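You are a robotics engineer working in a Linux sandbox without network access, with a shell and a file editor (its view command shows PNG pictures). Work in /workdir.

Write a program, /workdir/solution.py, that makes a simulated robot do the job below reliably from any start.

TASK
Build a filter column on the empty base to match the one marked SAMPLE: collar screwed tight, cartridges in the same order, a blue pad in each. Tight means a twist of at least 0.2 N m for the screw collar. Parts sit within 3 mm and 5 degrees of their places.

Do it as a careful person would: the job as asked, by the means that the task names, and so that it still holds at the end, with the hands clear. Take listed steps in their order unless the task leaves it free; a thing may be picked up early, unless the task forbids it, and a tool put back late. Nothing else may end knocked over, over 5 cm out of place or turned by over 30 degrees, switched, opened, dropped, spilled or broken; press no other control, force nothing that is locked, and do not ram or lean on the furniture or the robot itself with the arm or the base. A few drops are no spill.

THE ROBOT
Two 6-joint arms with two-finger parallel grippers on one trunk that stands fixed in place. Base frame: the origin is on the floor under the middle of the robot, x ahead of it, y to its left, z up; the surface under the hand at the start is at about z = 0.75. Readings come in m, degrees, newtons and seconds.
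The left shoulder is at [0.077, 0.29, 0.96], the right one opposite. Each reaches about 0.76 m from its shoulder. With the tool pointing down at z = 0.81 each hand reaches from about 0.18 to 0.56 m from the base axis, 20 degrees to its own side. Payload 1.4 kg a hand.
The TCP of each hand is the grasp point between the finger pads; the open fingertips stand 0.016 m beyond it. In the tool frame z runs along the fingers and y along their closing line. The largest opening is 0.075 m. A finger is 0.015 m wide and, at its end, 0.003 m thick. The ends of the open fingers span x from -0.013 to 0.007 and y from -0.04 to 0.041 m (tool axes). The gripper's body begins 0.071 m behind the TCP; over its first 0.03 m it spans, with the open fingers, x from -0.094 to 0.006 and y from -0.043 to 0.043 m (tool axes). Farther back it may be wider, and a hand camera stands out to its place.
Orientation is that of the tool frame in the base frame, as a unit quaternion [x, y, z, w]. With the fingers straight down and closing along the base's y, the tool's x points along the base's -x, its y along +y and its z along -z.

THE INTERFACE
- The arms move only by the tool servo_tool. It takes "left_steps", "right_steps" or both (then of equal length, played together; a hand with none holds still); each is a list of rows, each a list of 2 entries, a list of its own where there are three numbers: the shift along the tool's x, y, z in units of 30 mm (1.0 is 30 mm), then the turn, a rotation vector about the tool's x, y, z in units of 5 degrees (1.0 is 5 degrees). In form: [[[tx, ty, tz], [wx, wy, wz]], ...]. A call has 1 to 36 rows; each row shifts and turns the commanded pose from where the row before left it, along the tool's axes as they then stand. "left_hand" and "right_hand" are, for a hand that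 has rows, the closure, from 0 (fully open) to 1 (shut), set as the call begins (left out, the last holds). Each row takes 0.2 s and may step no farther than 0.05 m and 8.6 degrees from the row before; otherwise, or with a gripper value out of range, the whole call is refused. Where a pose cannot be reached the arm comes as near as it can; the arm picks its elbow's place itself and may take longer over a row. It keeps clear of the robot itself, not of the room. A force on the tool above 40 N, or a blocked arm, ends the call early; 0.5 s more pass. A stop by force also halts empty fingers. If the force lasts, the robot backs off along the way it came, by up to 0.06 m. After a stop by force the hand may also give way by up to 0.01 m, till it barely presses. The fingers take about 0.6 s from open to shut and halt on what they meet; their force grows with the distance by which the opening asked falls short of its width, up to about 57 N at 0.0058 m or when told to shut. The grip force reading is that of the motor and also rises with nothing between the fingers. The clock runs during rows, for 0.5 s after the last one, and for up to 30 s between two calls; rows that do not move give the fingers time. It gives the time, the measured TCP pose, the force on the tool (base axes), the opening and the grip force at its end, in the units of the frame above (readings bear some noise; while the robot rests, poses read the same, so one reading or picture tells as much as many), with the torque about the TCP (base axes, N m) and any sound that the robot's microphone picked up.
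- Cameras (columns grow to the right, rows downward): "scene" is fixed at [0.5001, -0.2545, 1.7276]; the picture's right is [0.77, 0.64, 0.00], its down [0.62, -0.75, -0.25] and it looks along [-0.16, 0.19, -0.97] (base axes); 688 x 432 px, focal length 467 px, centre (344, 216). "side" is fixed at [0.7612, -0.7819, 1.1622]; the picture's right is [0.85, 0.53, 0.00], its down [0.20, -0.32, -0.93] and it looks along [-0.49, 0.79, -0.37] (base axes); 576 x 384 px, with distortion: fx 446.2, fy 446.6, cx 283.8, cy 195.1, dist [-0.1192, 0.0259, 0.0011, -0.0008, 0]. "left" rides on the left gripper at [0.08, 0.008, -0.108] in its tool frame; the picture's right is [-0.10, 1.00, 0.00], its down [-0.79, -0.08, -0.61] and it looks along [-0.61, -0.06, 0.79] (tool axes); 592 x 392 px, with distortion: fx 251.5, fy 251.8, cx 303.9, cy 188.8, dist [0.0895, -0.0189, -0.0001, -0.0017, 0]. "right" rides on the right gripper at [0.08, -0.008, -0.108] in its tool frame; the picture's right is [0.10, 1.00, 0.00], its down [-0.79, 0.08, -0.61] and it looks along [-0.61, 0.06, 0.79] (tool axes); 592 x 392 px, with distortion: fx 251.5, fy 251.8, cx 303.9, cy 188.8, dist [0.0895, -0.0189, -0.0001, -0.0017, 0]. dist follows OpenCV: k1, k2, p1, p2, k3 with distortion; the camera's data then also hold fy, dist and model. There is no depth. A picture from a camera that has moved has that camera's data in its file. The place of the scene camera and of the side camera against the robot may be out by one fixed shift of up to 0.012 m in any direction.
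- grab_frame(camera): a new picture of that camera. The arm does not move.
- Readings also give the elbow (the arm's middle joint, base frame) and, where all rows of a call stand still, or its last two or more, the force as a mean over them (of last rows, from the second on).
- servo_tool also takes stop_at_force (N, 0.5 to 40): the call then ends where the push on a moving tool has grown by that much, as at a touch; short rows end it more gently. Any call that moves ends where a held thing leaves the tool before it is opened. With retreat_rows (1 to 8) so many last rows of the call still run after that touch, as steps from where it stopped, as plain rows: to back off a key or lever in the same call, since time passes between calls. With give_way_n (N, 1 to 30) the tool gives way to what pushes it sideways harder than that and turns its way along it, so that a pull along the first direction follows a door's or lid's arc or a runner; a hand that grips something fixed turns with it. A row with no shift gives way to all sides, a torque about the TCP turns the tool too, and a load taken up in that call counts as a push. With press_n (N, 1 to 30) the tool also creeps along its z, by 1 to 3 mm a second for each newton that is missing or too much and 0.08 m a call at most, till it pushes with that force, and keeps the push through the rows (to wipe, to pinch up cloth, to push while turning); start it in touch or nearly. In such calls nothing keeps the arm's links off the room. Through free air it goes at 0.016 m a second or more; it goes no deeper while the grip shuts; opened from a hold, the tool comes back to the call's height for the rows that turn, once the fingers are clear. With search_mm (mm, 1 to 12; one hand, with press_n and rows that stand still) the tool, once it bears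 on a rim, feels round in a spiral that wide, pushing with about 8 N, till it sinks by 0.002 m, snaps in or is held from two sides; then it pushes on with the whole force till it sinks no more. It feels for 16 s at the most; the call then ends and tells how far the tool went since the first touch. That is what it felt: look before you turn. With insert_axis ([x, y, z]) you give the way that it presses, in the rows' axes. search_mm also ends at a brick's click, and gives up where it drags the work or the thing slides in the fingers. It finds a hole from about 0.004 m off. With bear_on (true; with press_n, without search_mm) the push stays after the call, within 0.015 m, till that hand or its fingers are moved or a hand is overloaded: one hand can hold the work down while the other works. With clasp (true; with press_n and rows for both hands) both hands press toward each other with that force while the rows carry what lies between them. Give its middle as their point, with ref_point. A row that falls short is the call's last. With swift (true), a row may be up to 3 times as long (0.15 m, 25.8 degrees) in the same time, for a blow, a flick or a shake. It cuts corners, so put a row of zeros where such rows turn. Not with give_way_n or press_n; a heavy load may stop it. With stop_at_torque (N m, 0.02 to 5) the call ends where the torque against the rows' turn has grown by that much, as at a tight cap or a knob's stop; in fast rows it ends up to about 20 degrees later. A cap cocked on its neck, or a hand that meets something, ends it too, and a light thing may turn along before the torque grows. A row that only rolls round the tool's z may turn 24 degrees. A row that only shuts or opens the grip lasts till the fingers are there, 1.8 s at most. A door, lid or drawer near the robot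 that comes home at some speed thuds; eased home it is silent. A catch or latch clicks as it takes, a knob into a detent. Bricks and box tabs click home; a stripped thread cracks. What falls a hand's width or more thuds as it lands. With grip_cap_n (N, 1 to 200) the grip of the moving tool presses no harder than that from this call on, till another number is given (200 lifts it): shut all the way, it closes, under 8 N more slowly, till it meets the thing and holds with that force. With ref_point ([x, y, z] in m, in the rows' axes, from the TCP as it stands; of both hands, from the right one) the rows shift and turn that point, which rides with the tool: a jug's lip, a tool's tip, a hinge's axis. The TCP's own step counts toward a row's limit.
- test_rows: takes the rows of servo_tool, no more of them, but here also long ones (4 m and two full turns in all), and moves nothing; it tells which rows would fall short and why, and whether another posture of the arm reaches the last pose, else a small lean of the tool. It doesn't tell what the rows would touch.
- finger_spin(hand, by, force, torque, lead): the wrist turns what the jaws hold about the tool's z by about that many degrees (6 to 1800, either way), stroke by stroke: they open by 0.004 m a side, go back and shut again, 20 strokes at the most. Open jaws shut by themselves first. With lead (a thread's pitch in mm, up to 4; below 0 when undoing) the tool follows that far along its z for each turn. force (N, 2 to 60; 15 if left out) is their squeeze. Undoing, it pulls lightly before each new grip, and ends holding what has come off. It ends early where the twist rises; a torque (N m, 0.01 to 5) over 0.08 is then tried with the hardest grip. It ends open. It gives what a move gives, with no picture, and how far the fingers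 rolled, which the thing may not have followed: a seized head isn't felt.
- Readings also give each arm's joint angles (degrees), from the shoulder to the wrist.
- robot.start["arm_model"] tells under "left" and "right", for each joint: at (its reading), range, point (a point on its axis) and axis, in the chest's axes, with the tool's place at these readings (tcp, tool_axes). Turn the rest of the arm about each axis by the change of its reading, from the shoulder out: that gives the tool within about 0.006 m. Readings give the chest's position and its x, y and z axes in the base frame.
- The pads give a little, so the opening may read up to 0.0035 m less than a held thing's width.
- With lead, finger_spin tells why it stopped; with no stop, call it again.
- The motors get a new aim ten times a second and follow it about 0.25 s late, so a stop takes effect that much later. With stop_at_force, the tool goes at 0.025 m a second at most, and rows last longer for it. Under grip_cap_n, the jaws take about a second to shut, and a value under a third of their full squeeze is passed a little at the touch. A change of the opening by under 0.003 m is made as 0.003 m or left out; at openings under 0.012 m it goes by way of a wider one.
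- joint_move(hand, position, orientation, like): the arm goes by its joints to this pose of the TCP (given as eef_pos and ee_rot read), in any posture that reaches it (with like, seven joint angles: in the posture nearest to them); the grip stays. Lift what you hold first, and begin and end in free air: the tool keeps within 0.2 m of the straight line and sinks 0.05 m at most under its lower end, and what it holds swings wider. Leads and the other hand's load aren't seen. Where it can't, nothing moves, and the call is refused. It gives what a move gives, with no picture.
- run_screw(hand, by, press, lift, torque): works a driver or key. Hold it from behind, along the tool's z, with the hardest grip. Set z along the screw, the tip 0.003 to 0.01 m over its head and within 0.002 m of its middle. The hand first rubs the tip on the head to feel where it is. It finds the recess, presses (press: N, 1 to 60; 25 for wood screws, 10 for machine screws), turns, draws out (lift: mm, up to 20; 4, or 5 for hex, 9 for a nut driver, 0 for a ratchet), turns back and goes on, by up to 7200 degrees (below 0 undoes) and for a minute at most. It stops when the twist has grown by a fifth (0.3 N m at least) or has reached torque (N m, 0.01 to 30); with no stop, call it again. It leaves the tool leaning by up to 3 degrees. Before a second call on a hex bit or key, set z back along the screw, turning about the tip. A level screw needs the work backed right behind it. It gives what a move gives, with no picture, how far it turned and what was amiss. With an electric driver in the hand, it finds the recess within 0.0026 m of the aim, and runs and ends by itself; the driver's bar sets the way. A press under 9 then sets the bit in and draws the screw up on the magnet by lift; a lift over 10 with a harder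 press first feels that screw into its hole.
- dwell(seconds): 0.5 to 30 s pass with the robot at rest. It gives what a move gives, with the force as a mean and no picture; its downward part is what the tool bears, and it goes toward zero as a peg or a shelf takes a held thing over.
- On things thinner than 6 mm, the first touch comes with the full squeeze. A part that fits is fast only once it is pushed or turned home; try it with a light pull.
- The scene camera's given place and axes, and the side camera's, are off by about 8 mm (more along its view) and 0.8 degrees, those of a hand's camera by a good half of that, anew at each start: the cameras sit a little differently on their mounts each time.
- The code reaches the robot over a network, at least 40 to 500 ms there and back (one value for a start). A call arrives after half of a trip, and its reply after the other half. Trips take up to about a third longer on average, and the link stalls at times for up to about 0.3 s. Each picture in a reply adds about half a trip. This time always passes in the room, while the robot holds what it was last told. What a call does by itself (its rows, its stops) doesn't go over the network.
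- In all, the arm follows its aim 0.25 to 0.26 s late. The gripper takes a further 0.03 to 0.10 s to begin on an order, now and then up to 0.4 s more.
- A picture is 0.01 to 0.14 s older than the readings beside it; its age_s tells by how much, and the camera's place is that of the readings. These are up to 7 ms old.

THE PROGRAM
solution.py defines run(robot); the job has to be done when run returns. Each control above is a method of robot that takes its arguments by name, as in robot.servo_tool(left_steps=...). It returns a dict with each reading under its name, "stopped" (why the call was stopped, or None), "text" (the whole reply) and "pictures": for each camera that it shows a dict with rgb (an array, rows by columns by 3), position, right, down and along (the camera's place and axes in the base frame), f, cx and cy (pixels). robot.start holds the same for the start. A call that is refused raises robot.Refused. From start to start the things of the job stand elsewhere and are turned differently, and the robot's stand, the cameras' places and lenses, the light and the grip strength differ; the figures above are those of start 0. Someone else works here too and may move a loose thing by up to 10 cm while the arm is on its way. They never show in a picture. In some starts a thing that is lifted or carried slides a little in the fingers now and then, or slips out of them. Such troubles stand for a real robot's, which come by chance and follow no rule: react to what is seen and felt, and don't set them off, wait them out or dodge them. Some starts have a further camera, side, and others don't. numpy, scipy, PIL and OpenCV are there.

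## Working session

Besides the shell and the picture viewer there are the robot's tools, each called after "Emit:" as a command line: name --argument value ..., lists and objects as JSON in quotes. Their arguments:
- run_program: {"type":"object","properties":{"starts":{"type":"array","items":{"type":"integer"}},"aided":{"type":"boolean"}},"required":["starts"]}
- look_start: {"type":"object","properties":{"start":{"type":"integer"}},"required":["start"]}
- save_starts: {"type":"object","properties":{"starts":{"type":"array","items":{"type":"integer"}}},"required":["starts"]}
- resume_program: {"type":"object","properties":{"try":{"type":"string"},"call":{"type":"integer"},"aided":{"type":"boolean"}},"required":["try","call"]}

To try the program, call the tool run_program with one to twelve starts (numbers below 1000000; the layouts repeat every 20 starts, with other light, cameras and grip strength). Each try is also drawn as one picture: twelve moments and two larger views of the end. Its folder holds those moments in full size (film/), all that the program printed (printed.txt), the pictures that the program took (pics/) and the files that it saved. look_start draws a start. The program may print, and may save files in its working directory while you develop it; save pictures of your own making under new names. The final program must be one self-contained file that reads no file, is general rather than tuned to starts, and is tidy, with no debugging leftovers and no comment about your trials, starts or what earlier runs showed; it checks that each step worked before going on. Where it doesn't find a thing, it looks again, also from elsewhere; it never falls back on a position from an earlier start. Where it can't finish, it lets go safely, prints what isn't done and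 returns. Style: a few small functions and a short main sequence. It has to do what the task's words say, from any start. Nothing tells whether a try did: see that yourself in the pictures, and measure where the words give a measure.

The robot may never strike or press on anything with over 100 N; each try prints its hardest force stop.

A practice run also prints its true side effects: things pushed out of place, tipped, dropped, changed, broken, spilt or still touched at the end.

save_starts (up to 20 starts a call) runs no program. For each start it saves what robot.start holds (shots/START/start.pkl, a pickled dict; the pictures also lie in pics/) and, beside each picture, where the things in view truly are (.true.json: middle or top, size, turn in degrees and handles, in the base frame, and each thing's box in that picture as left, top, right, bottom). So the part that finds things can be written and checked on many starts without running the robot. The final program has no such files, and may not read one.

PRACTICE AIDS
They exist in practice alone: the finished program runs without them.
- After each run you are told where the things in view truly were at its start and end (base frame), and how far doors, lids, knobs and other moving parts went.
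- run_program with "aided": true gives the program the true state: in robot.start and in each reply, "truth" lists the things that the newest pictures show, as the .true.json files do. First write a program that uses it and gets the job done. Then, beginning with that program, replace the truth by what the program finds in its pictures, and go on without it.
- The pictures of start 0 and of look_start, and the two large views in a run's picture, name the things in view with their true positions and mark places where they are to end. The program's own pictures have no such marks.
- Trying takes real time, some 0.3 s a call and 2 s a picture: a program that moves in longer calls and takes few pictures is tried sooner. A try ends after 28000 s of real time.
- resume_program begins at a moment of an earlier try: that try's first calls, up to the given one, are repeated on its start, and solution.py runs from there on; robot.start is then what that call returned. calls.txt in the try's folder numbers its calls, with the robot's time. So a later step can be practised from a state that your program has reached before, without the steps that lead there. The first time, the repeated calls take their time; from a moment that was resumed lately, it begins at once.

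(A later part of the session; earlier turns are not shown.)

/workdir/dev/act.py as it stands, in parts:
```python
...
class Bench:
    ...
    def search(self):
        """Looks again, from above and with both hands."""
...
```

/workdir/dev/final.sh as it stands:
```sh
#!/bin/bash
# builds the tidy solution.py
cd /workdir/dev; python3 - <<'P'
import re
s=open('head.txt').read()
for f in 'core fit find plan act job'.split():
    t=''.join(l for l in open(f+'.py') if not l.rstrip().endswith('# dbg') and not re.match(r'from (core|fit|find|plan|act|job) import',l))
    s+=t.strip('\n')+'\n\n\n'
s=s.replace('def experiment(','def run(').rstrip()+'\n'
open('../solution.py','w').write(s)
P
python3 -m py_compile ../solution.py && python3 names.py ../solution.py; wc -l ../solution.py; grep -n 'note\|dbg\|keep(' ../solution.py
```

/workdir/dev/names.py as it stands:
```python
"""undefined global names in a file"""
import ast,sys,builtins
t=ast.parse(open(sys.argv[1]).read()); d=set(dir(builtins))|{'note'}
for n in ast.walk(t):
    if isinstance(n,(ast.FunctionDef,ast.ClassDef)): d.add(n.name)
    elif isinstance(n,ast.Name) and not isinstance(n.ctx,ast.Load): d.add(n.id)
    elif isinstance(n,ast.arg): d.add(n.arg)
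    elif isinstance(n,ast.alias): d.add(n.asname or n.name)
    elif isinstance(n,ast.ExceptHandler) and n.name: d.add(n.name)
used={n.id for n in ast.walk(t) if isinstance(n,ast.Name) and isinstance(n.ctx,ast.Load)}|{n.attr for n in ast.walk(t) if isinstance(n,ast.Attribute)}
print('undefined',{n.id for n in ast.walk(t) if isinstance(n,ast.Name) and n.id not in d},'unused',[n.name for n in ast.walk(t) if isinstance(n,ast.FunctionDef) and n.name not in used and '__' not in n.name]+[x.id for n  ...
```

Emit:
run_program --starts '[200,201,202,203,204,206,208,209,210,211]'

```text
start 200: the program ran to its end; ended at 916 s after 592 calls; force stops 0; side effects: none; picture: runs/033_start200/film.png
truly, at the start (base frame, m): column base middle [0.541, -0.086, 0.778], turned 68.0 degrees; quartz cartridge middle [0.351, -0.353, 0.772], turned 175.0 degrees; strainer pad middle [0.42, -0.079, 0.754], turned -40.0 degrees; carbon cartridge middle [0.406, -0.158, 0.772], turned -71.0 degrees; strainer pad middle [0.397, 0.012, 0.754], turned -170.0 degrees; porcelain cartridge middle [0.5, -0.211, 0.772], turned 151.0 degrees; strainer pad middle [0.362, 0.249, 0.754], turned -1.0 degrees; granite cartridge middle [0.38, -0.257, 0.772], turned 110.0 degrees; strainer pad middle [0.391, 0.125, 0.754], turned 50.0 degrees; filling hopper middle [0.316, 0.109, 0.769], turned -104.0 degrees; dust cover middle [0.437, -0.379, 0.762], turned 11.0 degrees; screw collar middle [0.322, -0.116, 0.761], turned -96.0 degrees; sample column middle [0.482, 0.254, 0.88], turned -116.0 degrees
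truly, at the end (base frame, m): column base middle [0.541, -0.086, 0.778], turned 67.0 degrees; quartz cartridge middle [0.54, -0.086, 0.832], turned -155.0 degrees; strainer pad middle [0.539, -0.085, 0.912], turned -50.0 degrees; carbon cartridge middle [0.54, -0.086, 0.868], turned -72.0 degrees; strainer pad middle [0.539, -0.086, 0.876], turned 170.0 degrees; porcelain cartridge middle [0.54, -0.086, 0.904], turned 161.0 degrees; strainer pad middle [0.539, -0.086, 0.948], turned -21.0 degrees; granite cartridge middle [0.539, -0.086, 0.94], turned 120.0 degrees; strainer pad middle [0.54, -0.087, 0.84], turned 30.0 degrees; filling hopper middle [0.54, -0.086, 0.973], turned -148.0 degrees; dust cover middle [0.54, -0.086, 0.997], turned 40.0 degrees; screw collar middle [0.541, -0.086, 0.807], turned 69.0 degrees; sample column middle [0.482, 0.254, 0.88], turned -116.0 degrees
truly, parts that move: lamp button slides from 0 (shut) to 3 (open) mm: -0 at the start, -0 to -0 on the way, -0 at the end; lamp head turns from 0 (shut) to 45 (open) degrees: -0 at the start, -0 to -0 on the way, -0 at the end
The column is built.

start 201: the program ran to its end; ended at 1196 s after 615 calls; force stops 0; side effects: none; picture: runs/033_start201/film.png
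truly, at the start (base frame, m): column base middle [0.544, -0.007, 0.778], turned -21.0 degrees; quartz cartridge middle [0.38, -0.208, 0.772], turned 16.0 degrees; strainer pad middle [0.37, 0.269, 0.754], turned 56.0 degrees; carbon cartridge middle [0.45, -0.134, 0.772], turned 141.0 degrees; strainer pad middle [0.363, 0.189, 0.754], turned 164.0 degrees; porcelain cartridge middle [0.467, -0.232, 0.772], turned 120.0 degrees; strainer pad middle [0.602, 0.127, 0.754], turned -16.0 degrees; granite cartridge middle [0.499, -0.325, 0.772], turned 55.0 degrees; strainer pad middle [0.313, 0.114, 0.754], turned 97.0 degrees; filling hopper middle [0.498, 0.152, 0.769], turned -17.0 degrees; dust cover middle [0.358, -0.079, 0.762], turned 7.0 degrees; screw collar middle [0.342, 0.033, 0.761], turned -72.0 degrees; sample column middle [0.468, 0.304, 0.88], turned -89.0 degrees; porcelain sand sachet middle [0.625, -0.29, 0.758]; small bag middle [0.7, -0.167, 0.753], turned -94.0 degrees
truly, at the end (base frame, m): column base middle [0.544, -0.007, 0.778], turned -22.0 degrees; quartz cartridge middle [0.543, -0.007, 0.832], turned 25.0 degrees; strainer pad middle [0.543, -0.01, 0.948], turned 24.0 degrees; carbon cartridge middle [0.543, -0.008, 0.868], turned 151.0 degrees; strainer pad middle [0.543, -0.008, 0.912], turned 135.0 degrees; porcelain cartridge middle [0.543, -0.008, 0.904], turned 140.0 degrees; strainer pad middle [0.544, -0.006, 0.84], turned -57.0 degrees; granite cartridge middle [0.543, -0.009, 0.94], turned 86.0 degrees; strainer pad middle [0.543, -0.008, 0.876], turned 66.0 degrees; filling hopper middle [0.543, -0.009, 0.973], turned -37.0 degrees; dust cover middle [0.543, -0.009, 0.997], turned -3.0 degrees; screw collar middle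 [0.544, -0.007, 0.807], turned 93.0 degrees; sample column middle [0.468, 0.304, 0.88], turned -89.0 degrees; foam disc middle [0.633, -0.564, 0.767], turned 83.0 degrees; quartz sand sachet middle [0.641, -0.501, 0.759]; filter tube middle [0.648, -0.566, 0.769], turned 83.0 degrees
truly, parts that move: lamp button slides from 0 (shut) to 3 (open) mm: -0 at the start, -0 to -0 on the way, -0 at the end; lamp head turns from 0 (shut) to 45 (open) degrees: -0 at the start, -0 to -0 on the way, -0 at the end
The column is built.

start 202: the program ran to its end; ended at 1029 s after 595 calls; force stops 0; side effects: none; picture: runs/033_start202/film.png
truly, at the start (base frame, m): column base middle [0.535, -0.132, 0.778], turned 178.0 degrees; quartz cartridge middle [0.377, -0.446, 0.772], turned -68.0 degrees; strainer pad middle [0.369, -0.091, 0.754], turned 136.0 degrees; carbon cartridge middle [0.405, -0.323, 0.772], turned 177.0 degrees; strainer pad middle [0.457, 0.248, 0.754], turned -83.0 degrees; porcelain cartridge middle [0.434, -0.219, 0.772], turned 120.0 degrees; strainer pad middle [0.344, 0.108, 0.754], turned -118.0 degrees; granite cartridge middle [0.458, -0.412, 0.772], turned 170.0 degrees; strainer pad middle [0.349, 0.181, 0.754], turned 101.0 degrees; filling hopper middle [0.406, 0.017, 0.769], turned 76.0 degrees; dust cover middle [0.346, -0.177, 0.762], turned -87.0 degrees; screw collar middle [0.325, -0.005, 0.761], turned -1.0 degrees; sample column middle [0.489, 0.148, 0.88], turned -91.0 degrees; porcelain sand sachet middle [0.625, -0.39, 0.758]
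truly, at the end (base frame, m): column base middle [0.536, -0.133, 0.778], turned 177.0 degrees; quartz cartridge middle [0.535, -0.133, 0.832], turned -28.0 degrees; strainer pad middle [0.534, -0.133, 0.876], turned 119.0 degrees; carbon cartridge middle [0.535, -0.133, 0.868], turned -164.0 degrees; strainer pad middle [0.536, -0.133, 0.84], turned -95.0 degrees; porcelain cartridge middle [0.534, -0.134, 0.904], turned 128.0 degrees; strainer pad middle [0.534, -0.135, 0.912], turned -156.0 degrees; granite cartridge middle [0.535, -0.134, 0.94], turned -160.0 degrees; strainer pad middle [0.535, -0.134, 0.948], turned 59.0 degrees; filling hopper middle [0.534, -0.134, 0.973], turned 55.0 degrees; dust cover middle [0.534, -0.134, 0.997], turned -106.0 degrees; screw collar middle [0.536, -0.133, 0.807], turned 162.0 degrees; sample column middle [0.489, 0.148, 0.88], turned -91.0 degrees; porcelain sand sachet middle [0.625, -0.39, 0.758]
truly, parts that move: lamp button slides from 0 (shut) to 3 (open) mm: -0 at the start, -0 to -0 on the way, -0 at the end; lamp head turns from 0 (shut) to 45 (open) degrees: -0 at the start, -0 to -0 on the way, -0 at the end
The column is built.

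start 203: the program ran to its end; ended at 1015 s after 582 calls; force stops 0; side effects: none; picture: runs/033_start203/film.png
truly, at the start (base frame, m): column base middle [0.559, -0.144, 0.778], turned 146.0 degrees; quartz cartridge middle [0.492, -0.408, 0.772], turned 118.0 degrees; strainer pad middle [0.357, 0.081, 0.754], turned 167.0 degrees; carbon cartridge middle [0.497, -0.273, 0.772], turned -48.0 degrees; strainer pad middle [0.351, -0.046, 0.754], turned -105.0 degrees; porcelain cartridge middle [0.374, -0.289, 0.772], turned -84.0 degrees; strainer pad middle [0.417, 0.212, 0.754], turned 157.0 degrees; granite cartridge middle [0.576, -0.267, 0.772], turned 38.0 degrees; strainer pad middle [0.358, 0.231, 0.754], turned 91.0 degrees; filling hopper middle [0.539, -0.005, 0.769], turned -116.0 degrees; dust cover middle [0.391, -0.179, 0.762], turned -28.0 degrees; screw collar middle [0.442, 0.02, 0.761], turned 114.0 degrees; sample column middle [0.514, 0.162, 0.88], turned -87.0 degrees
truly, at the end (base frame, m): column base middle [0.559, -0.144, 0.778], turned 146.0 degrees; quartz cartridge middle [0.558, -0.144, 0.832], turned 147.0 degrees; strainer pad middle [0.558, -0.143, 0.84], turned 137.0 degrees; carbon cartridge middle [0.559, -0.144, 0.868], turned -30.0 degrees; strainer pad middle [0.559, -0.143, 0.876], turned -127.0 degrees; porcelain cartridge middle [0.559, -0.144, 0.904], turned -65.0 degrees; strainer pad middle [0.558, -0.144, 0.948], turned 119.0 degrees; granite cartridge middle [0.559, -0.144, 0.94], turned 58.0 degrees; strainer pad middle [0.558, -0.144, 0.912], turned 79.0 degrees; filling hopper middle [0.559, -0.145, 0.973], turned -126.0 degrees; dust cover middle [0.559, -0.144, 0.997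], turned -28.0 degrees; screw collar middle [0.559, -0.144, 0.807], turned -72.0 degrees
truly, parts that move: lamp button slides from 0 (shut) to 3 (open) mm: -0 at the start, -0 to -0 on the way, -0 at the end; lamp head turns from 0 (shut) to 45 (open) degrees: -0 at the start, -0 to -0 on the way, -0 at the end
The column is built.

start 204: the program ran to its end; ended at 1094 s after 642 calls; force stops 0; side effects: none; picture: runs/033_start204/film.png
truly, at the start (base frame, m): column base middle [0.531, -0.071, 0.778], turned -105.0 degrees; quartz cartridge middle [0.508, -0.358, 0.772], turned -148.0 degrees; strainer pad middle [0.432, 0.309, 0.754], turned -2.0 degrees; carbon cartridge middle [0.345, -0.202, 0.772], turned 108.0 degrees; strainer pad middle [0.448, 0.2, 0.754], turned 120.0 degrees; porcelain cartridge middle [0.476, -0.238, 0.772], turned 154.0 degrees; strainer pad middle [0.393, 0.373, 0.754], turned 161.0 degrees; granite cartridge middle [0.52, 0.038, 0.772], turned -146.0 degrees; strainer pad middle [0.364, 0.135, 0.754], turned -2.0 degrees; filling hopper middle [0.435, 0.111, 0.769], turned -109.0 degrees; dust cover middle [0.412, -0.005, 0.762], turned -117.0 degrees; screw collar middle [0.403, -0.092, 0.761], turned 85.0 degrees; sample column middle [0.542, 0.221, 0.88], turned -88.0 degrees
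truly, at the end (base frame, m): column base middle [0.531, -0.071, 0.778], turned -106.0 degrees; quartz cartridge middle [0.531, -0.071, 0.832], turned -108.0 degrees; strainer pad middle [0.53, -0.071, 0.876], turned -41.0 degrees; carbon cartridge middle [0.531, -0.072, 0.868], turned 118.0 degrees; strainer pad middle [0.53, -0.073, 0.948], turned 91.0 degrees; porcelain cartridge middle [0.53, -0.072, 0.904], turned 173.0 degrees; strainer pad middle [0.531, -0.07, 0.84], turned 111.0 degrees; granite cartridge middle [0.53, -0.073, 0.94], turned -125.0 degrees; strainer pad middle [0.53, -0.072, 0.912], turned 9.0 degrees; filling hopper middle [0.53, -0.073, 0.973], turned -129.0 degrees; dust cover middle [0.53, -0.073, 0.997], turned -126.0 degrees; screw collar middle [0.531, -0.071, 0.807], turned -90.0 degrees; sample column middle [0.542, 0.221, 0.88], turned -88.0 degrees
truly, parts that move: lamp button slides from 0 (shut) to 3 (open) mm: -0 at the start, -0 to -0 on the way, -0 at the end; lamp head turns from 0 (shut) to 45 (open) degrees: -0 at the start, -0 to -0 on the way, -0 at the end
Mishap: the pad is not where it was.
The column is built.

start 206: the program ran to its end; ended at 1103 s after 619 calls; force stops 0; side effects: none; picture: runs/033_start206/film.png
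truly, at the start (base frame, m): column base middle [0.546, -0.052, 0.778], turned -3.0 degrees; quartz cartridge middle [0.379, -0.297, 0.772], turned -65.0 degrees; strainer pad middle [0.376, 0.32, 0.754], turned 32.0 degrees; carbon cartridge middle [0.475, -0.259, 0.772], turned 143.0 degrees; strainer pad middle [0.644, 0.106, 0.754], turned 175.0 degrees; porcelain cartridge middle [0.435, -0.162, 0.772], turned -9.0 degrees; strainer pad middle [0.376, 0.082, 0.754], turned 47.0 degrees; granite cartridge middle [0.527, -0.153, 0.772], turned -20.0 degrees; strainer pad middle [0.459, 0.16, 0.754], turned -15.0 degrees; filling hopper middle [0.559, 0.085, 0.769], turned 24.0 degrees; dust cover middle [0.368, -0.051, 0.762], turned -101.0 degrees; screw collar middle [0.455, 0.061, 0.761], turned -74.0 degrees; sample column middle [0.485, 0.282, 0.88], turned -82.0 degrees
truly, at the end (base frame, m): column base middle [0.547, -0.052, 0.778], turned -4.0 degrees; quartz cartridge middle [0.547, -0.052, 0.832], turned -35.0 degrees; strainer pad middle [0.547, -0.052, 0.876], turned 31.0 degrees; carbon cartridge middle [0.547, -0.053, 0.868], turned 163.0 degrees; strainer pad middle [0.546, -0.052, 0.84], turned 155.0 degrees; porcelain cartridge middle [0.546, -0.053, 0.904], turned 0.0 degrees; strainer pad middle [0.545, -0.053, 0.912], turned 22.0 degrees; granite cartridge middle [0.546, -0.053, 0.94], turned -30.0 degrees; strainer pad middle [0.546, -0.053, 0.948], turned -31.0 degrees; filling hopper middle [0.546, -0.053, 0.973], turned 14.0 degrees; dust cover middle [0.546, -0.053, 0.997], turned -112.0 degrees; screw collar middle [0.547, -0.052, 0.807], turned 98.0 degrees; sample column middle [0.485, 0.282, 0.88], turned -82.0 degrees
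truly, parts that move: lamp button slides from 0 (shut) to 3 (open) mm: -0 at the start, -0 to -0 on the way, -0 at the end; lamp head turns from 0 (shut) to 45 (open) degrees: -0 at the start, -0 to -0 on the way, -0 at the end
The column is built.

start 208: the program ran to its end; ended at 894 s after 581 calls; force stops 0; side effects: none; picture: runs/033_start208/film.png
truly, at the start (base frame, m): column base middle [0.575, -0.149, 0.778], turned 90.0 degrees; quartz cartridge middle [0.408, -0.405, 0.772], turned -144.0 degrees; strainer pad middle [0.362, 0.052, 0.754], turned 22.0 degrees; carbon cartridge middle [0.495, -0.381, 0.772], turned 8.0 degrees; strainer pad middle [0.52, -0.059, 0.754], turned -9.0 degrees; porcelain cartridge middle [0.563, -0.337, 0.772], turned 18.0 degrees; strainer pad middle [0.429, 0.03, 0.754], turned 127.0 degrees; granite cartridge middle [0.382, -0.28, 0.772], turned -86.0 degrees; strainer pad middle [0.434, 0.16, 0.754], turned 59.0 degrees; filling hopper middle [0.594, 0.01, 0.769], turned 102.0 degrees; dust cover middle [0.428, -0.181, 0.762], turned -44.0 degrees; screw collar middle [0.424, -0.064, 0.761], turned 133.0 degrees; sample column middle [0.54, 0.195, 0.88], turned -87.0 degrees; porcelain sand sachet middle [0.675, -0.39, 0.758]
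truly, at the end (base frame, m): column base middle [0.574, -0.149, 0.778], turned 89.0 degrees; quartz cartridge middle [0.574, -0.15, 0.832], turned -103.0 degrees; strainer pad middle [0.574, -0.148, 0.876], turned -10.0 degrees; carbon cartridge middle [0.575, -0.149, 0.868], turned 36.0 degrees; strainer pad middle [0.574, -0.15, 0.912], turned -7.0 degrees; porcelain cartridge middle [0.575, -0.149, 0.904], turned 37.0 degrees; strainer pad middle [0.575, -0.149, 0.84], turned 127.0 degrees; granite cartridge middle [0.575, -0.149, 0.94], turned -63.0 degrees; strainer pad middle [0.574, -0.15, 0.948], turned 28.0 degrees; filling hopper middle [0.575, -0.149, 0.973], turned 92.0 degrees; dust cover middle [0.575, -0.148, 0.997], turned -44.0 degrees; screw collar middle [0.574, -0.149, 0.807], turned -54.0 degrees
truly, parts that move: lamp button slides from 0 (shut) to 3 (open) mm: -0 at the start, -0 to -0 on the way, -0 at the end; lamp head turns from 0 (shut) to 45 (open) degrees: -0 at the start, -0 to -0 on the way, -0 at the end
The column is built.

start 209: the program ran to its end; ended at 1101 s after 598 calls; force stops 0; side effects: none; picture: runs/033_start209/film.png
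truly, at the start (base frame, m): column base middle [0.485, -0.095, 0.778], turned -86.0 degrees; quartz cartridge middle [0.474, -0.336, 0.772], turned -105.0 degrees; strainer pad middle [0.344, 0.097, 0.754], turned -26.0 degrees; carbon cartridge middle [0.38, -0.309, 0.772], turned -68.0 degrees; strainer pad middle [0.345, 0.269, 0.754], turned -5.0 degrees; porcelain cartridge middle [0.484, -0.45, 0.772], turned 15.0 degrees; strainer pad middle [0.452, 0.001, 0.754], turned -7.0 degrees; granite cartridge middle [0.371, -0.186, 0.772], turned -76.0 degrees; strainer pad middle [0.33, 0.215, 0.754], turned -82.0 degrees; filling hopper middle [0.525, 0.054, 0.769], turned -68.0 degrees; dust cover middle [0.482, -0.223, 0.762], turned -42.0 degrees; screw collar middle [0.38, -0.001, 0.761], turned -100.0 degrees; sample column middle [0.487, 0.175, 0.88], turned -76.0 degrees; porcelain sand sachet middle [0.625, -0.39, 0.758]; small bag middle [0.7, -0.267, 0.753], turned -94.0 degrees; jar lid middle [0.665, -0.468, 0.805], turned -90.0 degrees
truly, at the end (base frame, m): column base middle [0.483, -0.096, 0.778], turned -90.0 degrees; quartz cartridge middle [0.483, -0.096, 0.832], turned -66.0 degrees; strainer pad middle [0.483, -0.098, 0.876], turned -46.0 degrees; carbon cartridge middle [0.483, -0.097, 0.868], turned -39.0 degrees; strainer pad middle [0.483, -0.098, 0.948], turned -34.0 degrees; porcelain cartridge middle [0.483, -0.097, 0.904], turned 65.0 degrees; strainer pad middle [0.482, -0.097, 0.84], turned -47.0 degrees; granite cartridge middle [0.483, -0.097, 0.94], turned -72.0 degrees; strainer pad middle [0.483, -0.096, 0.912], turned -108.0 degrees; filling hopper middle [0.483, -0.097, 0.973], turned -68.0 degrees; dust cover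 middle [0.483, -0.097, 0.997], turned -23.0 degrees; screw collar middle [0.483, -0.096, 0.807], turned 71.0 degrees; sample column middle [0.487, 0.175, 0.88], turned -76.0 degrees; porcelain sand sachet middle [0.625, -0.39, 0.758]
truly, parts that move: lamp button slides from 0 (shut) to 3 (open) mm: -0 at the start, -0 to -0 on the way, -0 at the end; lamp head turns from 0 (shut) to 45 (open) degrees: -0 at the start, -0 to -0 on the way, -0 at the end
Mishap: the right arm was stopped: stopped in row 16 (right hand): the held thing left the tool; the commanded pose is now the measured one.
The column is built.

start 210: the program ran to its end; ended at 1034 s after 598 calls; force stops 0; side effects: none; picture: runs/033_start210/film.png
truly, at the start (base frame, m): column base middle [0.499, -0.016, 0.778], turned -3.0 degrees; quartz cartridge middle [0.463, -0.2, 0.772], turned 178.0 degrees; strainer pad middle [0.369, 0.357, 0.754], turned 46.0 degrees; carbon cartridge middle [0.392, -0.175, 0.772], turned 51.0 degrees; strainer pad middle [0.364, -0.015, 0.754], turned 124.0 degrees; porcelain cartridge middle [0.375, -0.291, 0.772], turned 154.0 degrees; strainer pad middle [0.646, 0.073, 0.754], turned -60.0 degrees; granite cartridge middle [0.47, -0.301, 0.772], turned 29.0 degrees; strainer pad middle [0.446, 0.102, 0.754], turned 4.0 degrees; filling hopper middle [0.517, 0.101, 0.769], turned -88.0 degrees; dust cover middle [0.351, -0.096, 0.762], turned -179.0 degrees; screw collar middle [0.366, 0.089, 0.761], turned 33.0 degrees; sample column middle [0.47, 0.297, 0.88], turned -90.0 degrees
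truly, at the end (base frame, m): column base middle [0.497, -0.015, 0.778], turned -4.0 degrees; quartz cartridge middle [0.497, -0.016, 0.832], turned -162.0 degrees; strainer pad middle [0.497, -0.016, 0.84], turned 8.0 degrees; carbon cartridge middle [0.496, -0.016, 0.868], turned 62.0 degrees; strainer pad middle [0.496, -0.017, 0.912], turned 114.0 degrees; porcelain cartridge middle [0.497, -0.016, 0.904], turned -176.0 degrees; strainer pad middle [0.497, -0.016, 0.948], turned -51.0 degrees; granite cartridge middle [0.497, -0.016, 0.94], turned 59.0 degrees; strainer pad middle [0.496, -0.015, 0.876], turned 4.0 degrees; filling hopper middle [0.497, -0.015, 0.973], turned -68.0 degrees; dust cover middle [0.497, -0.015, 0.997], turned 171.0 degrees; screw collar middle [0.497, -0.015, 0.807], turned -162.0 degrees; sample column middle [0.47, 0.297, 0.88], turned -90.0 degrees
truly, parts that move: lamp button slides from 0 (shut) to 3 (open) mm: -0 at the start, -0 to -0 on the way, -0 at the end
The column is built.

start 211: the program ran to its end; ended at 1126 s after 693 calls; force stops 0; side effects: none; picture: runs/033_start211/film.png
truly, at the start (base frame, m): column base middle [0.55, -0.161, 0.778], turned -45.0 degrees; quartz cartridge middle [0.406, -0.35, 0.772], turned 81.0 degrees; strainer pad middle [0.623, -0.001, 0.754], turned 133.0 degrees; carbon cartridge middle [0.398, -0.136, 0.772], turned -118.0 degrees; strainer pad middle [0.394, 0.155, 0.754], turned 29.0 degrees; porcelain cartridge middle [0.467, -0.043, 0.772], turned -107.0 degrees; strainer pad middle [0.424, 0.078, 0.754], turned -24.0 degrees; granite cartridge middle [0.532, -0.336, 0.772], turned -53.0 degrees; strainer pad middle [0.51, 0.251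, 0.754], turned -58.0 degrees; filling hopper middle [0.521, 0.049, 0.769], turned -99.0 degrees; dust cover middle [0.395, -0.271, 0.762], turned -167.0 degrees; screw collar middle [0.386, -0.021, 0.761], turned -13.0 degrees; sample column middle [0.545, 0.155, 0.88], turned -90.0 degrees; porcelain sand sachet middle [0.675, -0.39, 0.758]
truly, at the end (base frame, m): column base middle [0.544, -0.165, 0.778], turned -57.0 degrees; quartz cartridge middle [0.544, -0.166, 0.832], turned 120.0 degrees; strainer pad middle [0.542, -0.166, 0.948], turned 113.0 degrees; carbon cartridge middle [0.544, -0.165, 0.868], turned -139.0 degrees; strainer pad middle [0.543, -0.165, 0.912], turned -11.0 degrees; porcelain cartridge middle [0.543, -0.165, 0.904], turned -127.0 degrees; strainer pad middle [0.544, -0.165, 0.876], turned -65.0 degrees; granite cartridge middle [0.543, -0.166, 0.94], turned -18.0 degrees; strainer pad middle [0.543, -0.165, 0.84], turned -92.0 degrees; filling hopper middle [0.543, -0.166, 0.973], turned -139.0 degrees; dust cover middle [0.542, -0.166, 0.997], turned -153.0 degrees; screw collar middle [0.544, -0.165, 0.807], turned 158.0 degrees
truly, parts that move: lamp button slides from 0 (shut) to 3 (open) mm: -0 at the start, -0 to -0 on the way, -0 at the end; lamp head turns from 0 (shut) to 45 (open) degrees: -0 at the start, -0 to -0 on the way, -0 at the end
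Mishap: the right arm was stopped: stopped in row 11 (right hand): the held thing left the tool; the commanded pose is now the measured one.
Mishap: the cover is not where it was.
The column is built.
```

```bash
cd /workdir/runs; python3 - <<'E'
import glob,re,numpy as np
for p in sorted(glob.glob('033_start*/notes.txt')):
    L=open(p).read().split('\n')
    T=[re.search(r'turn (\S+) (\S+) (\S+) \[(.*?)\] \[(.*?)\]',l) for l in L if '   turn' in l]
    print(p[9:12],[l.split('tighten ')[1].split('[')[0] for l in L if ' tighten ' in l],sum('  stroke' in l for l in L),'med %.2f'%np.median([float(m[2]) for m in T]),' '.join(f'{m[1]}:{m[2]}' for m in T[-9:]),'Fz',T[-1][5].split(',')[2])
E
grep -E 'stroke|turn' 033_start211/notes.txt | cut -c1-100 | tail -32
```

```text
200 ['right '] 6 med 0.11 -10:0.08 -20:0.09 -30:0.07 60:0.09 50:0.21 40:0.33 37:0.42 34:0.41 31:0.46 Fz  16.1
201 ['right '] 6 med 0.12 0:0.07 -10:0.10 -20:0.08 70:0.14 60:0.16 50:0.29 47:0.37 44:0.42 41:0.40 Fz  14.6
202 ['right '] 6 med 0.12 -10:0.11 -20:0.12 -30:0.14 60:0.12 50:0.17 40:0.35 37:0.37 34:0.42 31:0.42 Fz  18.2
203 ['right '] 6 med 0.12 -30:0.08 60:0.09 50:0.23 47:0.27 44:0.32 41:0.34 38:0.39 35:0.45 32:0.46 Fz  14.2
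204 ['right '] 6 med 0.13 -20:0.11 70:0.11 60:0.24 57:0.27 54:0.32 51:0.32 48:0.39 45:0.44 42:0.44 Fz  14.7
206 ['right '] 6 med 0.15 70:0.14 60:0.25 57:0.30 54:0.30 51:0.42 48:0.37 45:0.46 42:0.50 39:0.53 Fz  15.2
208 ['right '] 6 med 0.14 -20:0.13 -30:0.13 60:0.09 50:0.14 40:0.31 37:0.36 34:0.43 31:0.50 28:0.50 Fz  15.1
209 ['right '] 6 med 0.13 -10:0.14 -20:0.10 70:0.14 60:0.18 50:0.29 47:0.36 44:0.37 41:0.40 38:0.43 Fz  20.5
210 ['right '] 6 med 0.12 0:0.12 -10:0.09 -20:0.03 70:0.14 60:0.20 50:0.35 47:0.39 44:0.45 41:0.47 Fz  15.2
211 ['right '] 6 med 0.14 -30:0.15 60:0.15 50:0.12 40:0.22 30:0.32 27:0.36 24:0.40 21:0.49 18:0.44 Fz  17.8
[132]    turn -30 0.16 0.03 [-1.89  0.69 47.81] [-12.1, -4.5, 3.3]
[137]   stroke 2.10 [-1.48 -1.54 48.83]
[143]    turn 60 0.09 -0.04 [-0.78  0.46 46.36] [6.3, 0.2, 15.1]
[144]    turn 50 0.13 0.00 [-0.63  1.15 46.25] [6.8, 0.3, 14.4]
[145]    turn 40 0.10 -0.03 [-0.45  0.65 45.95] [4.7, 2.4, 14.0]
[146]    turn 30 0.14 0.01 [-0.49  1.13 46.06] [6.1, 1.3, 14.3]
[147]    turn 20 0.14 0.01 [-0.41  1.3  46.06] [6.1, 1.4, 13.1]
[148]    turn 10 0.12 -0.01 [-0.72  1.18 44.46] [-9.4, -1.5, 16.1]
[149]    turn 0 0.17 0.04 [-0.79  1.35 44.2 ] [-7.6, 0.0, 17.0]
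[150]    turn -10 0.12 -0.01 [-0.55  1.51 44.08] [-7.3, -1.5, 16.8]
[151]    turn -20 0.13 0.00 [-0.32  1.45 43.86] [-8.1, -2.4, 16.8]
[152]    turn -30 0.12 -0.01 [-0.09  1.42 43.83] [-7.4, -1.8, 15.8]
[157]   stroke 2.03 [ 0.16  0.06 47.99]
[169]    turn 60 0.13 0.00 [-0.77  1.7  44.61] [6.8, -0.2, 15.0]
[170]    turn 50 0.13 0.00 [-0.46  1.7  44.33] [5.8, -0.2, 14.8]
[171]    turn 40 0.12 -0.01 [-0.33  1.72 44.5 ] [5.5, -0.4, 13.8]
[172]    turn 30 0.14 0.01 [-0.15  1.68 44.37] [5.8, -0.4, 14.3]
[173]    turn 20 0.14 0.01 [-0.04  1.74 44.21] [5.7, 0.9, 13.6]
[174]    turn 10 0.16 0.03 [-0.45  1.58 42.81] [-7.0, -3.4, 16.0]
[175]    turn 0 0.13 0.00 [-0.48  1.9  42.8 ] [-7.7, -4.1, 17.1]
[176]    turn -10 0.19 0.06 [-0.33  2.01 42.69] [-7.1, -3.2, 14.8]
[177]    turn -20 0.12 -0.01 [-0.05  1.79 42.52] [-6.1, -2.3, 17.0]
[178]    turn -30 0.15 0.02 [ 0.15  1.77 42.64] [-3.2, -2.6, 17.0]
[183]   stroke 1.98 [ 0.1   0.09 47.15]
[192]    turn 60 0.15 0.02 [-1.73 -0.02 43.28] [8.8, 1.0, 15.4]
[193]    turn 50 0.12 -0.01 [-1.13  0.29 43.05] [5.1, 0.1, 13.2]
[194]    turn 40 0.22 0.09 [-1.23  0.53 42.89] [4.8, -0.5, 14.6]
[195]    turn 30 0.32 0.19 [-1.31  0.71 42.77] [6.8, 0.9, 15.2]
[196]    turn 27 0.36 0.23 [-1.37  1.02 42.53] [6.1, 0.1, 14.7]
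[197]    turn 24 0.40 0.27 [-2.56  0.54 40.62] [3.6, -1.1, 21.4]
[198]    turn 21 0.49 0.36 [-1.18  0.99 42.46] [6.2, 0.2, 15.7]
[199]    turn 18 0.44 0.31 [-2.4   0.52 41.01] [-7.5, -2.7, 17.8]
```

```bash
cd /workdir/runs; grep -vE 'band|refind' 033_start211/notes.txt | awk -F'[][]' '$2>=40 && $2<=125' | cut -c1-135 | grep -v '   d ' | head -70; grep -h 'wiggle' 033_start*/notes.txt | wc -l
```

```text
[41]  at [-0.13 -0.28  0.2 ] [0.03 0.12 0.11]
[44]   hold collar 56.8 [ 3.62  0.   19.27] 1.76 1.80 [0.15 0.35 0.14] -0.7 [0.35]
[46]   hold collar 56.8 [ 3.44  0.35 19.18] 1.88 1.88 [ 0.   -0.   -0.63] 0.0 
[46]   top column 1.30 [ 0.7  -0.09  0.  ]
[47]   line [-3.53 -1.9  -4.13]
[48]   hold collar 56.8 [ 3.59  0.35 19.78] 1.90 1.90 [0.   0.   0.09] 0.0 
[48]   top column 1.34 [-0.15 -0.03  0.  ]
[61]  insert (0, 0) [ 0.71 -1.28 -5.06] depth 5.5 [ 0.38 -0.31] [-0.2, 1.0, 2.8]
[66]  sits collar 2.50 0.27 True False [-0.44 -0.14  1.1 ] [-0.73 -0.26]
[66] tighten right [ 70  60  50  40  30  20  10   0 -10 -20 -30] 15.0 141.8
[69]   stroke 2.29 [-0.46 -1.67 51.96]
[79]    turn 60 0.13 0.01 [-2.43  0.18 49.59] [11.1, 2.9, 4.5]
[80]    turn 50 0.17 0.05 [-2.45  0.4  49.12] [11.6, 1.9, 3.9]
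[81]    turn 40 0.13 0.01 [-3.76 -0.25 49.27] [5.6, 0.2, 1.6]
[82]    turn 30 0.18 0.06 [-4.05 -0.24 49.21] [11.2, 1.0, 4.4]
[83]    turn 20 0.09 -0.03 [-4.15 -0.07 48.76] [6.4, 0.1, 2.7]
[84]    turn 10 0.15 0.03 [-3.63  0.36 48.05] [-12.8, -4.8, 3.2]
[85]    turn 0 0.18 0.06 [-3.64  0.67 47.92] [-12.1, -4.9, 3.9]
[86]    turn -10 0.13 0.01 [-3.57  1.04 47.54] [-12.7, -5.3, 4.4]
[87]    turn -20 0.14 0.02 [-3.2   1.2  47.53] [-12.4, -4.6, 3.9]
[88]    turn -30 0.16 0.04 [-2.97  1.71 47.79] [-12.6, -3.2, 3.1]
[93]   stroke 2.08 [-1.81 -0.99 50.52]
[102]    turn 60 0.11 -0.01 [-2.44 -0.21 48.65] [11.9, 1.3, 3.9]
[103]    turn 50 0.14 0.02 [-2.55 -0.37 48.86] [11.2, 0.7, 4.0]
[104]    turn 40 0.13 0.01 [-2.76 -0.54 48.68] [10.9, 1.5, 4.7]
[105]    turn 30 0.13 0.00 [-3.41 -0.78 48.37] [11.5, -0.2, 4.6]
[106]    turn 20 0.12 -0.01 [-3.48 -0.65 48.25] [9.5, -0.2, 2.8]
[107]    turn 10 0.11 -0.01 [-3.14 -0.2  47.03] [-7.9, -4.0, 4.9]
[108]    turn 0 0.14 0.02 [-3.18 -0.1  46.79] [-12.2, -4.4, 3.5]
[109]    turn -10 0.13 0.00 [-3.13  0.08 46.81] [-12.7, -4.1, 4.7]
[110]    turn -20 0.12 -0.01 [-2.94  0.64 46.75] [-12.1, -3.8, 3.8]
[111]    turn -30 0.15 0.02 [-2.69  0.75 47.12] [-11.8, -4.3, 4.5]
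[116]   stroke 2.11 [-2.81 -1.67 49.76]
[123]    turn 60 0.10 -0.02 [-1.97 -0.95 49.79] [11.4, 3.6, 4.7]
[124]    turn 50 0.15 0.02 [-2.37  0.12 50.32] [10.4, 1.1, 4.0]
[125]    turn 40 0.14 0.01 [-2.88 -0.46 49.81] [10.0, 0.3, 4.2]
0
```

```bash
cd /workdir/runs; for s in 033_start209 033_start211 033_start204 031_start72; do echo $s; grep -vE 'band|refind|   d ' $s/notes.txt | grep -B4 -A2 'TROUBLE' | grep -v INJ | cut -c1-120; done; python3 - <<'E'
import glob,re,collections,numpy as np
C=collections.Counter(); Z=collections.defaultdict(list); S=collections.defaultdict(list)
for p in sorted(glob.glob('033_start*/notes.txt')):
    kind=None
    for l in open(p):
        m=re.search(r'hold (\w+) ',l)
        if m: kind=m[1]
        m=re.search(r' insert \((.*?)\) \[(.*?)\] depth (\S+)',l)
        if m: C[kind,m[1]]+=1; v=np.array(m[2].split(),float); Z[kind].append((v[2]+float(m[3]),np.hypot(*v[:2])))
        m=re.search(r' sits (\w+) (\S+) (\S+) (\w+) (\w+)',l)
        if m: C['sits',m[1],m[4],m[5]]+=1; S[m[1]].append((float(m[2]),float(m[3])))
        m=re.search(r'  top (\w+) (\S+)',l)
        if m: S['top'+m[1]].append((float(m[2]),0))
        if 'blocked' in l: C['blocked']+=1
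        if 'set down' in l: C['setdown']+=1
print(C)
for k in Z: print(k,np.max(Z[k],0).round(1))
for k in S: print(k,np.min(S[k],0).round(2))
E
```

```text
033_start209
[373]  confirm pad None True [2.29] [0.56 1.09 0.  ]
[375]  over 2.27 [0.19 1.03 0.  ] [-1.27 -0.47 -3.77]
[381]  at [ 0.53 -1.59 -0.9 ] [-0.33  0.09  0.04]
[384]   hold pad 29.9 [ 3.86 -0.55 18.81] 1.84 2.01 [-0.21 -0.01  1.93] 1.6 [-0.55]
[385] TROUBLE the right arm was stopped: stopped in row 16 (right hand): the held thing left the tool; the commanded pos
[411] fetch pad None [0.42 0.04 0.75] right cost 0.4 yaw 40 pitch 20.0 False 749.3
[415]  confirm pad None True [2.35] [-0.09  0.22  0.  ]
033_start211
[411] fetch pad None [0.39 0.15 0.75] right cost 0.7 yaw 50 pitch 25.0 False 646.4
[414]  confirm pad None True [2.51] [0.32 1.04 0.  ]
[416]  over 2.52 [ 0.05 -0.13  0.  ] [-4.02 -5.81 -8.12]
[426]  at [-0.29  0.17  0.49] [0.18 0.15 0.03]
[428] TROUBLE the right arm was stopped: stopped in row 11 (right hand): the held thing left the tool; the commanded pos
[432]   sync [ 0.09 -0.1   0.72 -0.25  0.06  0.01] None
[459] fetch pad None [0.39 0.15 0.75] right cost 0.7 yaw 50 pitch 25.0 False 734.8
--
[615]  sits hopper 2.35 0.39 True False [-1.5  -0.54  0.96] [0.63 0.2 ]
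[615] fetch cover None [ 0.39 -0.28  0.75] right cost 1.3 yaw 0 pitch 35.0 False 980.7
[618]  confirm cover None True [2.47] [ 2.09 -0.79  0.  ]
[620]  over 0.15 [ 2.   -2.94  0.  ] [-5.3   1.31 -3.24]
[620] TROUBLE the cover is not where it was
[646] fetch cover None [ 0.38 -0.22  0.75] right cost 1.3 yaw 10 pitch 35.0 False 1032.0
[650]  confirm cover None True [2.8] [ 1.65 -1.53  0.  ]
033_start204
[403]  sits cartridge 1.55 -0.12 True False [ 0.32 -0.14 -0.48] [-0.33 -0.15]
[403] fetch pad None [0.45 0.21 0.75] left cost 2.9 yaw -10 pitch 45.0 False 620.3
[407]  confirm pad None True [2.19] [ 1.37 -0.46  0.  ]
[409]  over 0.50 [0.12 3.13 0.  ] [-6.93  1.34 -7.1 ]
[409] TROUBLE the pad is not where it was
[442] fetch pad None [0.37 0.14 0.75] right cost 1.3 yaw 20 pitch 35.0 False 750.3
[447]  confirm pad None True [2.41] [-0.27  0.39  0.  ]
031_start72
[417] fetch pad None [0.37 0.28 0.75] right cost 3.6 yaw 60 pitch 50.0 False 713.7
[420]  confirm pad None True [2.03] [0.51 0.17 0.  ]
[422]  over 2.08 [0.12 0.49 0.  ] [-0.44 -1.27 -3.93]
[428]  at [-0.18  0.06 -0.92] [-0.24 -0.13  0.17]
[430] TROUBLE the right arm was stopped: stopped in row 11 (right hand): the held thing left the tool; the commanded pos
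[459] fetch pad None [0.37 0.28 0.75] right cost 3.4 yaw 60 pitch 45.0 False 804.9
[464]  confirm pad None True [2.01] [-0.02  1.1   0.  ]
--
[650]  confirm cover None True [1.97] [ 1.07 -1.24  0.  ]
[652]  over 1.19 [0.27 0.08 0.  ] [-2.41 -1.49 -3.3 ]
[661]  at [ 0.58 -0.23  0.35] [ 0.38 -0.42  0.1 ]
[664]   hold cover 14.8 [16.4  -0.71 22.19] 0.73 0.77 [0.18 0.   0.55] 0.3 [-0.12]
[693] fetch cover None [ 0.45 -0.06  0.75] right cost 2.3 yaw 30 pitch 50.0 False 1225.2
[697]  confirm cover None True [2.02] [0.74 0.76 0.  ]
Counter({('cartridge', '0, 0'): 40, ('sits', 'cartridge', 'True', 'False'): 40, ('pad', '0, 0'): 40, ('sits', 'pad', 'True', 'False'): 40, ('sits', 'collar', 'True', 'False'): 20, ('collar', '0, 0'): 10, ('hopper', '0, 0'): 10, ('sits', 'hopper', 'True', 'False'): 10, ('cover', '0, 0'): 10, ('sits', 'cover', 'True', 'False'): 10, 'blocked': 9, 'setdown': 1})
collar [0.7 1.9]
cartridge [2.2 2.1]
pad [0.7 1.9]
hopper [1.9 4.6]
cover [0.6 1.4]
topcolumn [1.07 0.  ]
collar [1.79 0.27]
topcollar [1.77 0.  ]
cartridge [ 0.76 -0.16]
topcartridge [0.82 0.  ]
pad [1.38 0.09]
hopper [2.01 0.32]
tophopper [1.61 0.  ]
cover [ 1.83 -0.06]
```

```bash
cd /workdir/dev; cat t_plan.py t_plan2.py; ./final.sh
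```

```text
from plan import *
import pickle,sys,os,time
os.chdir('/workdir'); sys.path.append('/workdir'); from truth import truth
K={k.name:k for k in (COLLAR,CARTRIDGE,PAD,HOPPER,COVER)}
def world(s):
    class R: start=pickle.load(open(f'/workdir/shots/{s}/start.pkl','rb'))
    cal=Calibration(); arms=[Arm(R,h,cal) for h in HANDS]; things=[]
    for t in truth(s%20):
        n=t['name']; k=n.split()[-1]
        kind=SAMPLE if 'sample' in n else column_of(0) if k=='base' else K.get(k)
        if kind: things.append(Thing(kind,[*t['centre'][:2],TABLE])); things[-1].colour=n.split()[0]
    return arms,things
if __name__=='__main__':
  for s in range(20):
    arms,things=world(s); col=[t for t in things if t.colour=='column'][0]; out=''; t0=time.time()
    steps=[('screw',50,1)]+sum([[(c,60+36*i,2+i),('strainer',102+36*i,2+i)] for i,c in enumerate(('quartz','carbon','porcelain','granite'))],[])+[('filling',204,6),('dust',236,7)]
    for name,z,n in steps:
        c=[(best_carry(arms,t.kind,t.position,col.position+z/1000*UP,things),t) for t in things if t.colour==name]
        (cost,a,h,y),t=min(c,key=lambda e:e[0][0]); things.remove(t); col.kind=column_of(n)
        out+=f' {name[:2]}:{a.name[0]}{np.degrees(np.arctan2(-h[0,2],-h[2,2])):.0f}/{cost:.0f}'
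    print(s,out,flush=True)
from t_plan import *
import job
from job import *
class B: pass
for s in map(int,sys.argv[1:]):
    arms,things=world(s); col=[t for t in things if t.colour=='column'][0]; out=''; b=B(); b.arms=arms; b.things=things; b.column=col
    things.remove([t for t in things if t.kind is COLLAR][0])
    for i,c in enumerate(('quartz','carbon','porcelain','granite')):
        things.remove([t for t in things if t.colour==c][0]); col.kind=column_of(2+i)
        t=choose(b,[t for t in things if t.kind is PAD]); cost,a,h,y=best_carry(arms,PAD,t.position,mouth(b),things)
        out+=f' ({t.position[0]:.2f},{t.position[1]:.2f}) {a.name[0]}{pitch_of(h):.0f}/{cost:.0f}/{effort(b,t,col):.0f}'; things.remove(t)
    print(s,out,flush=True)
undefined set() unused ['run']
1614 ../solution.py
```

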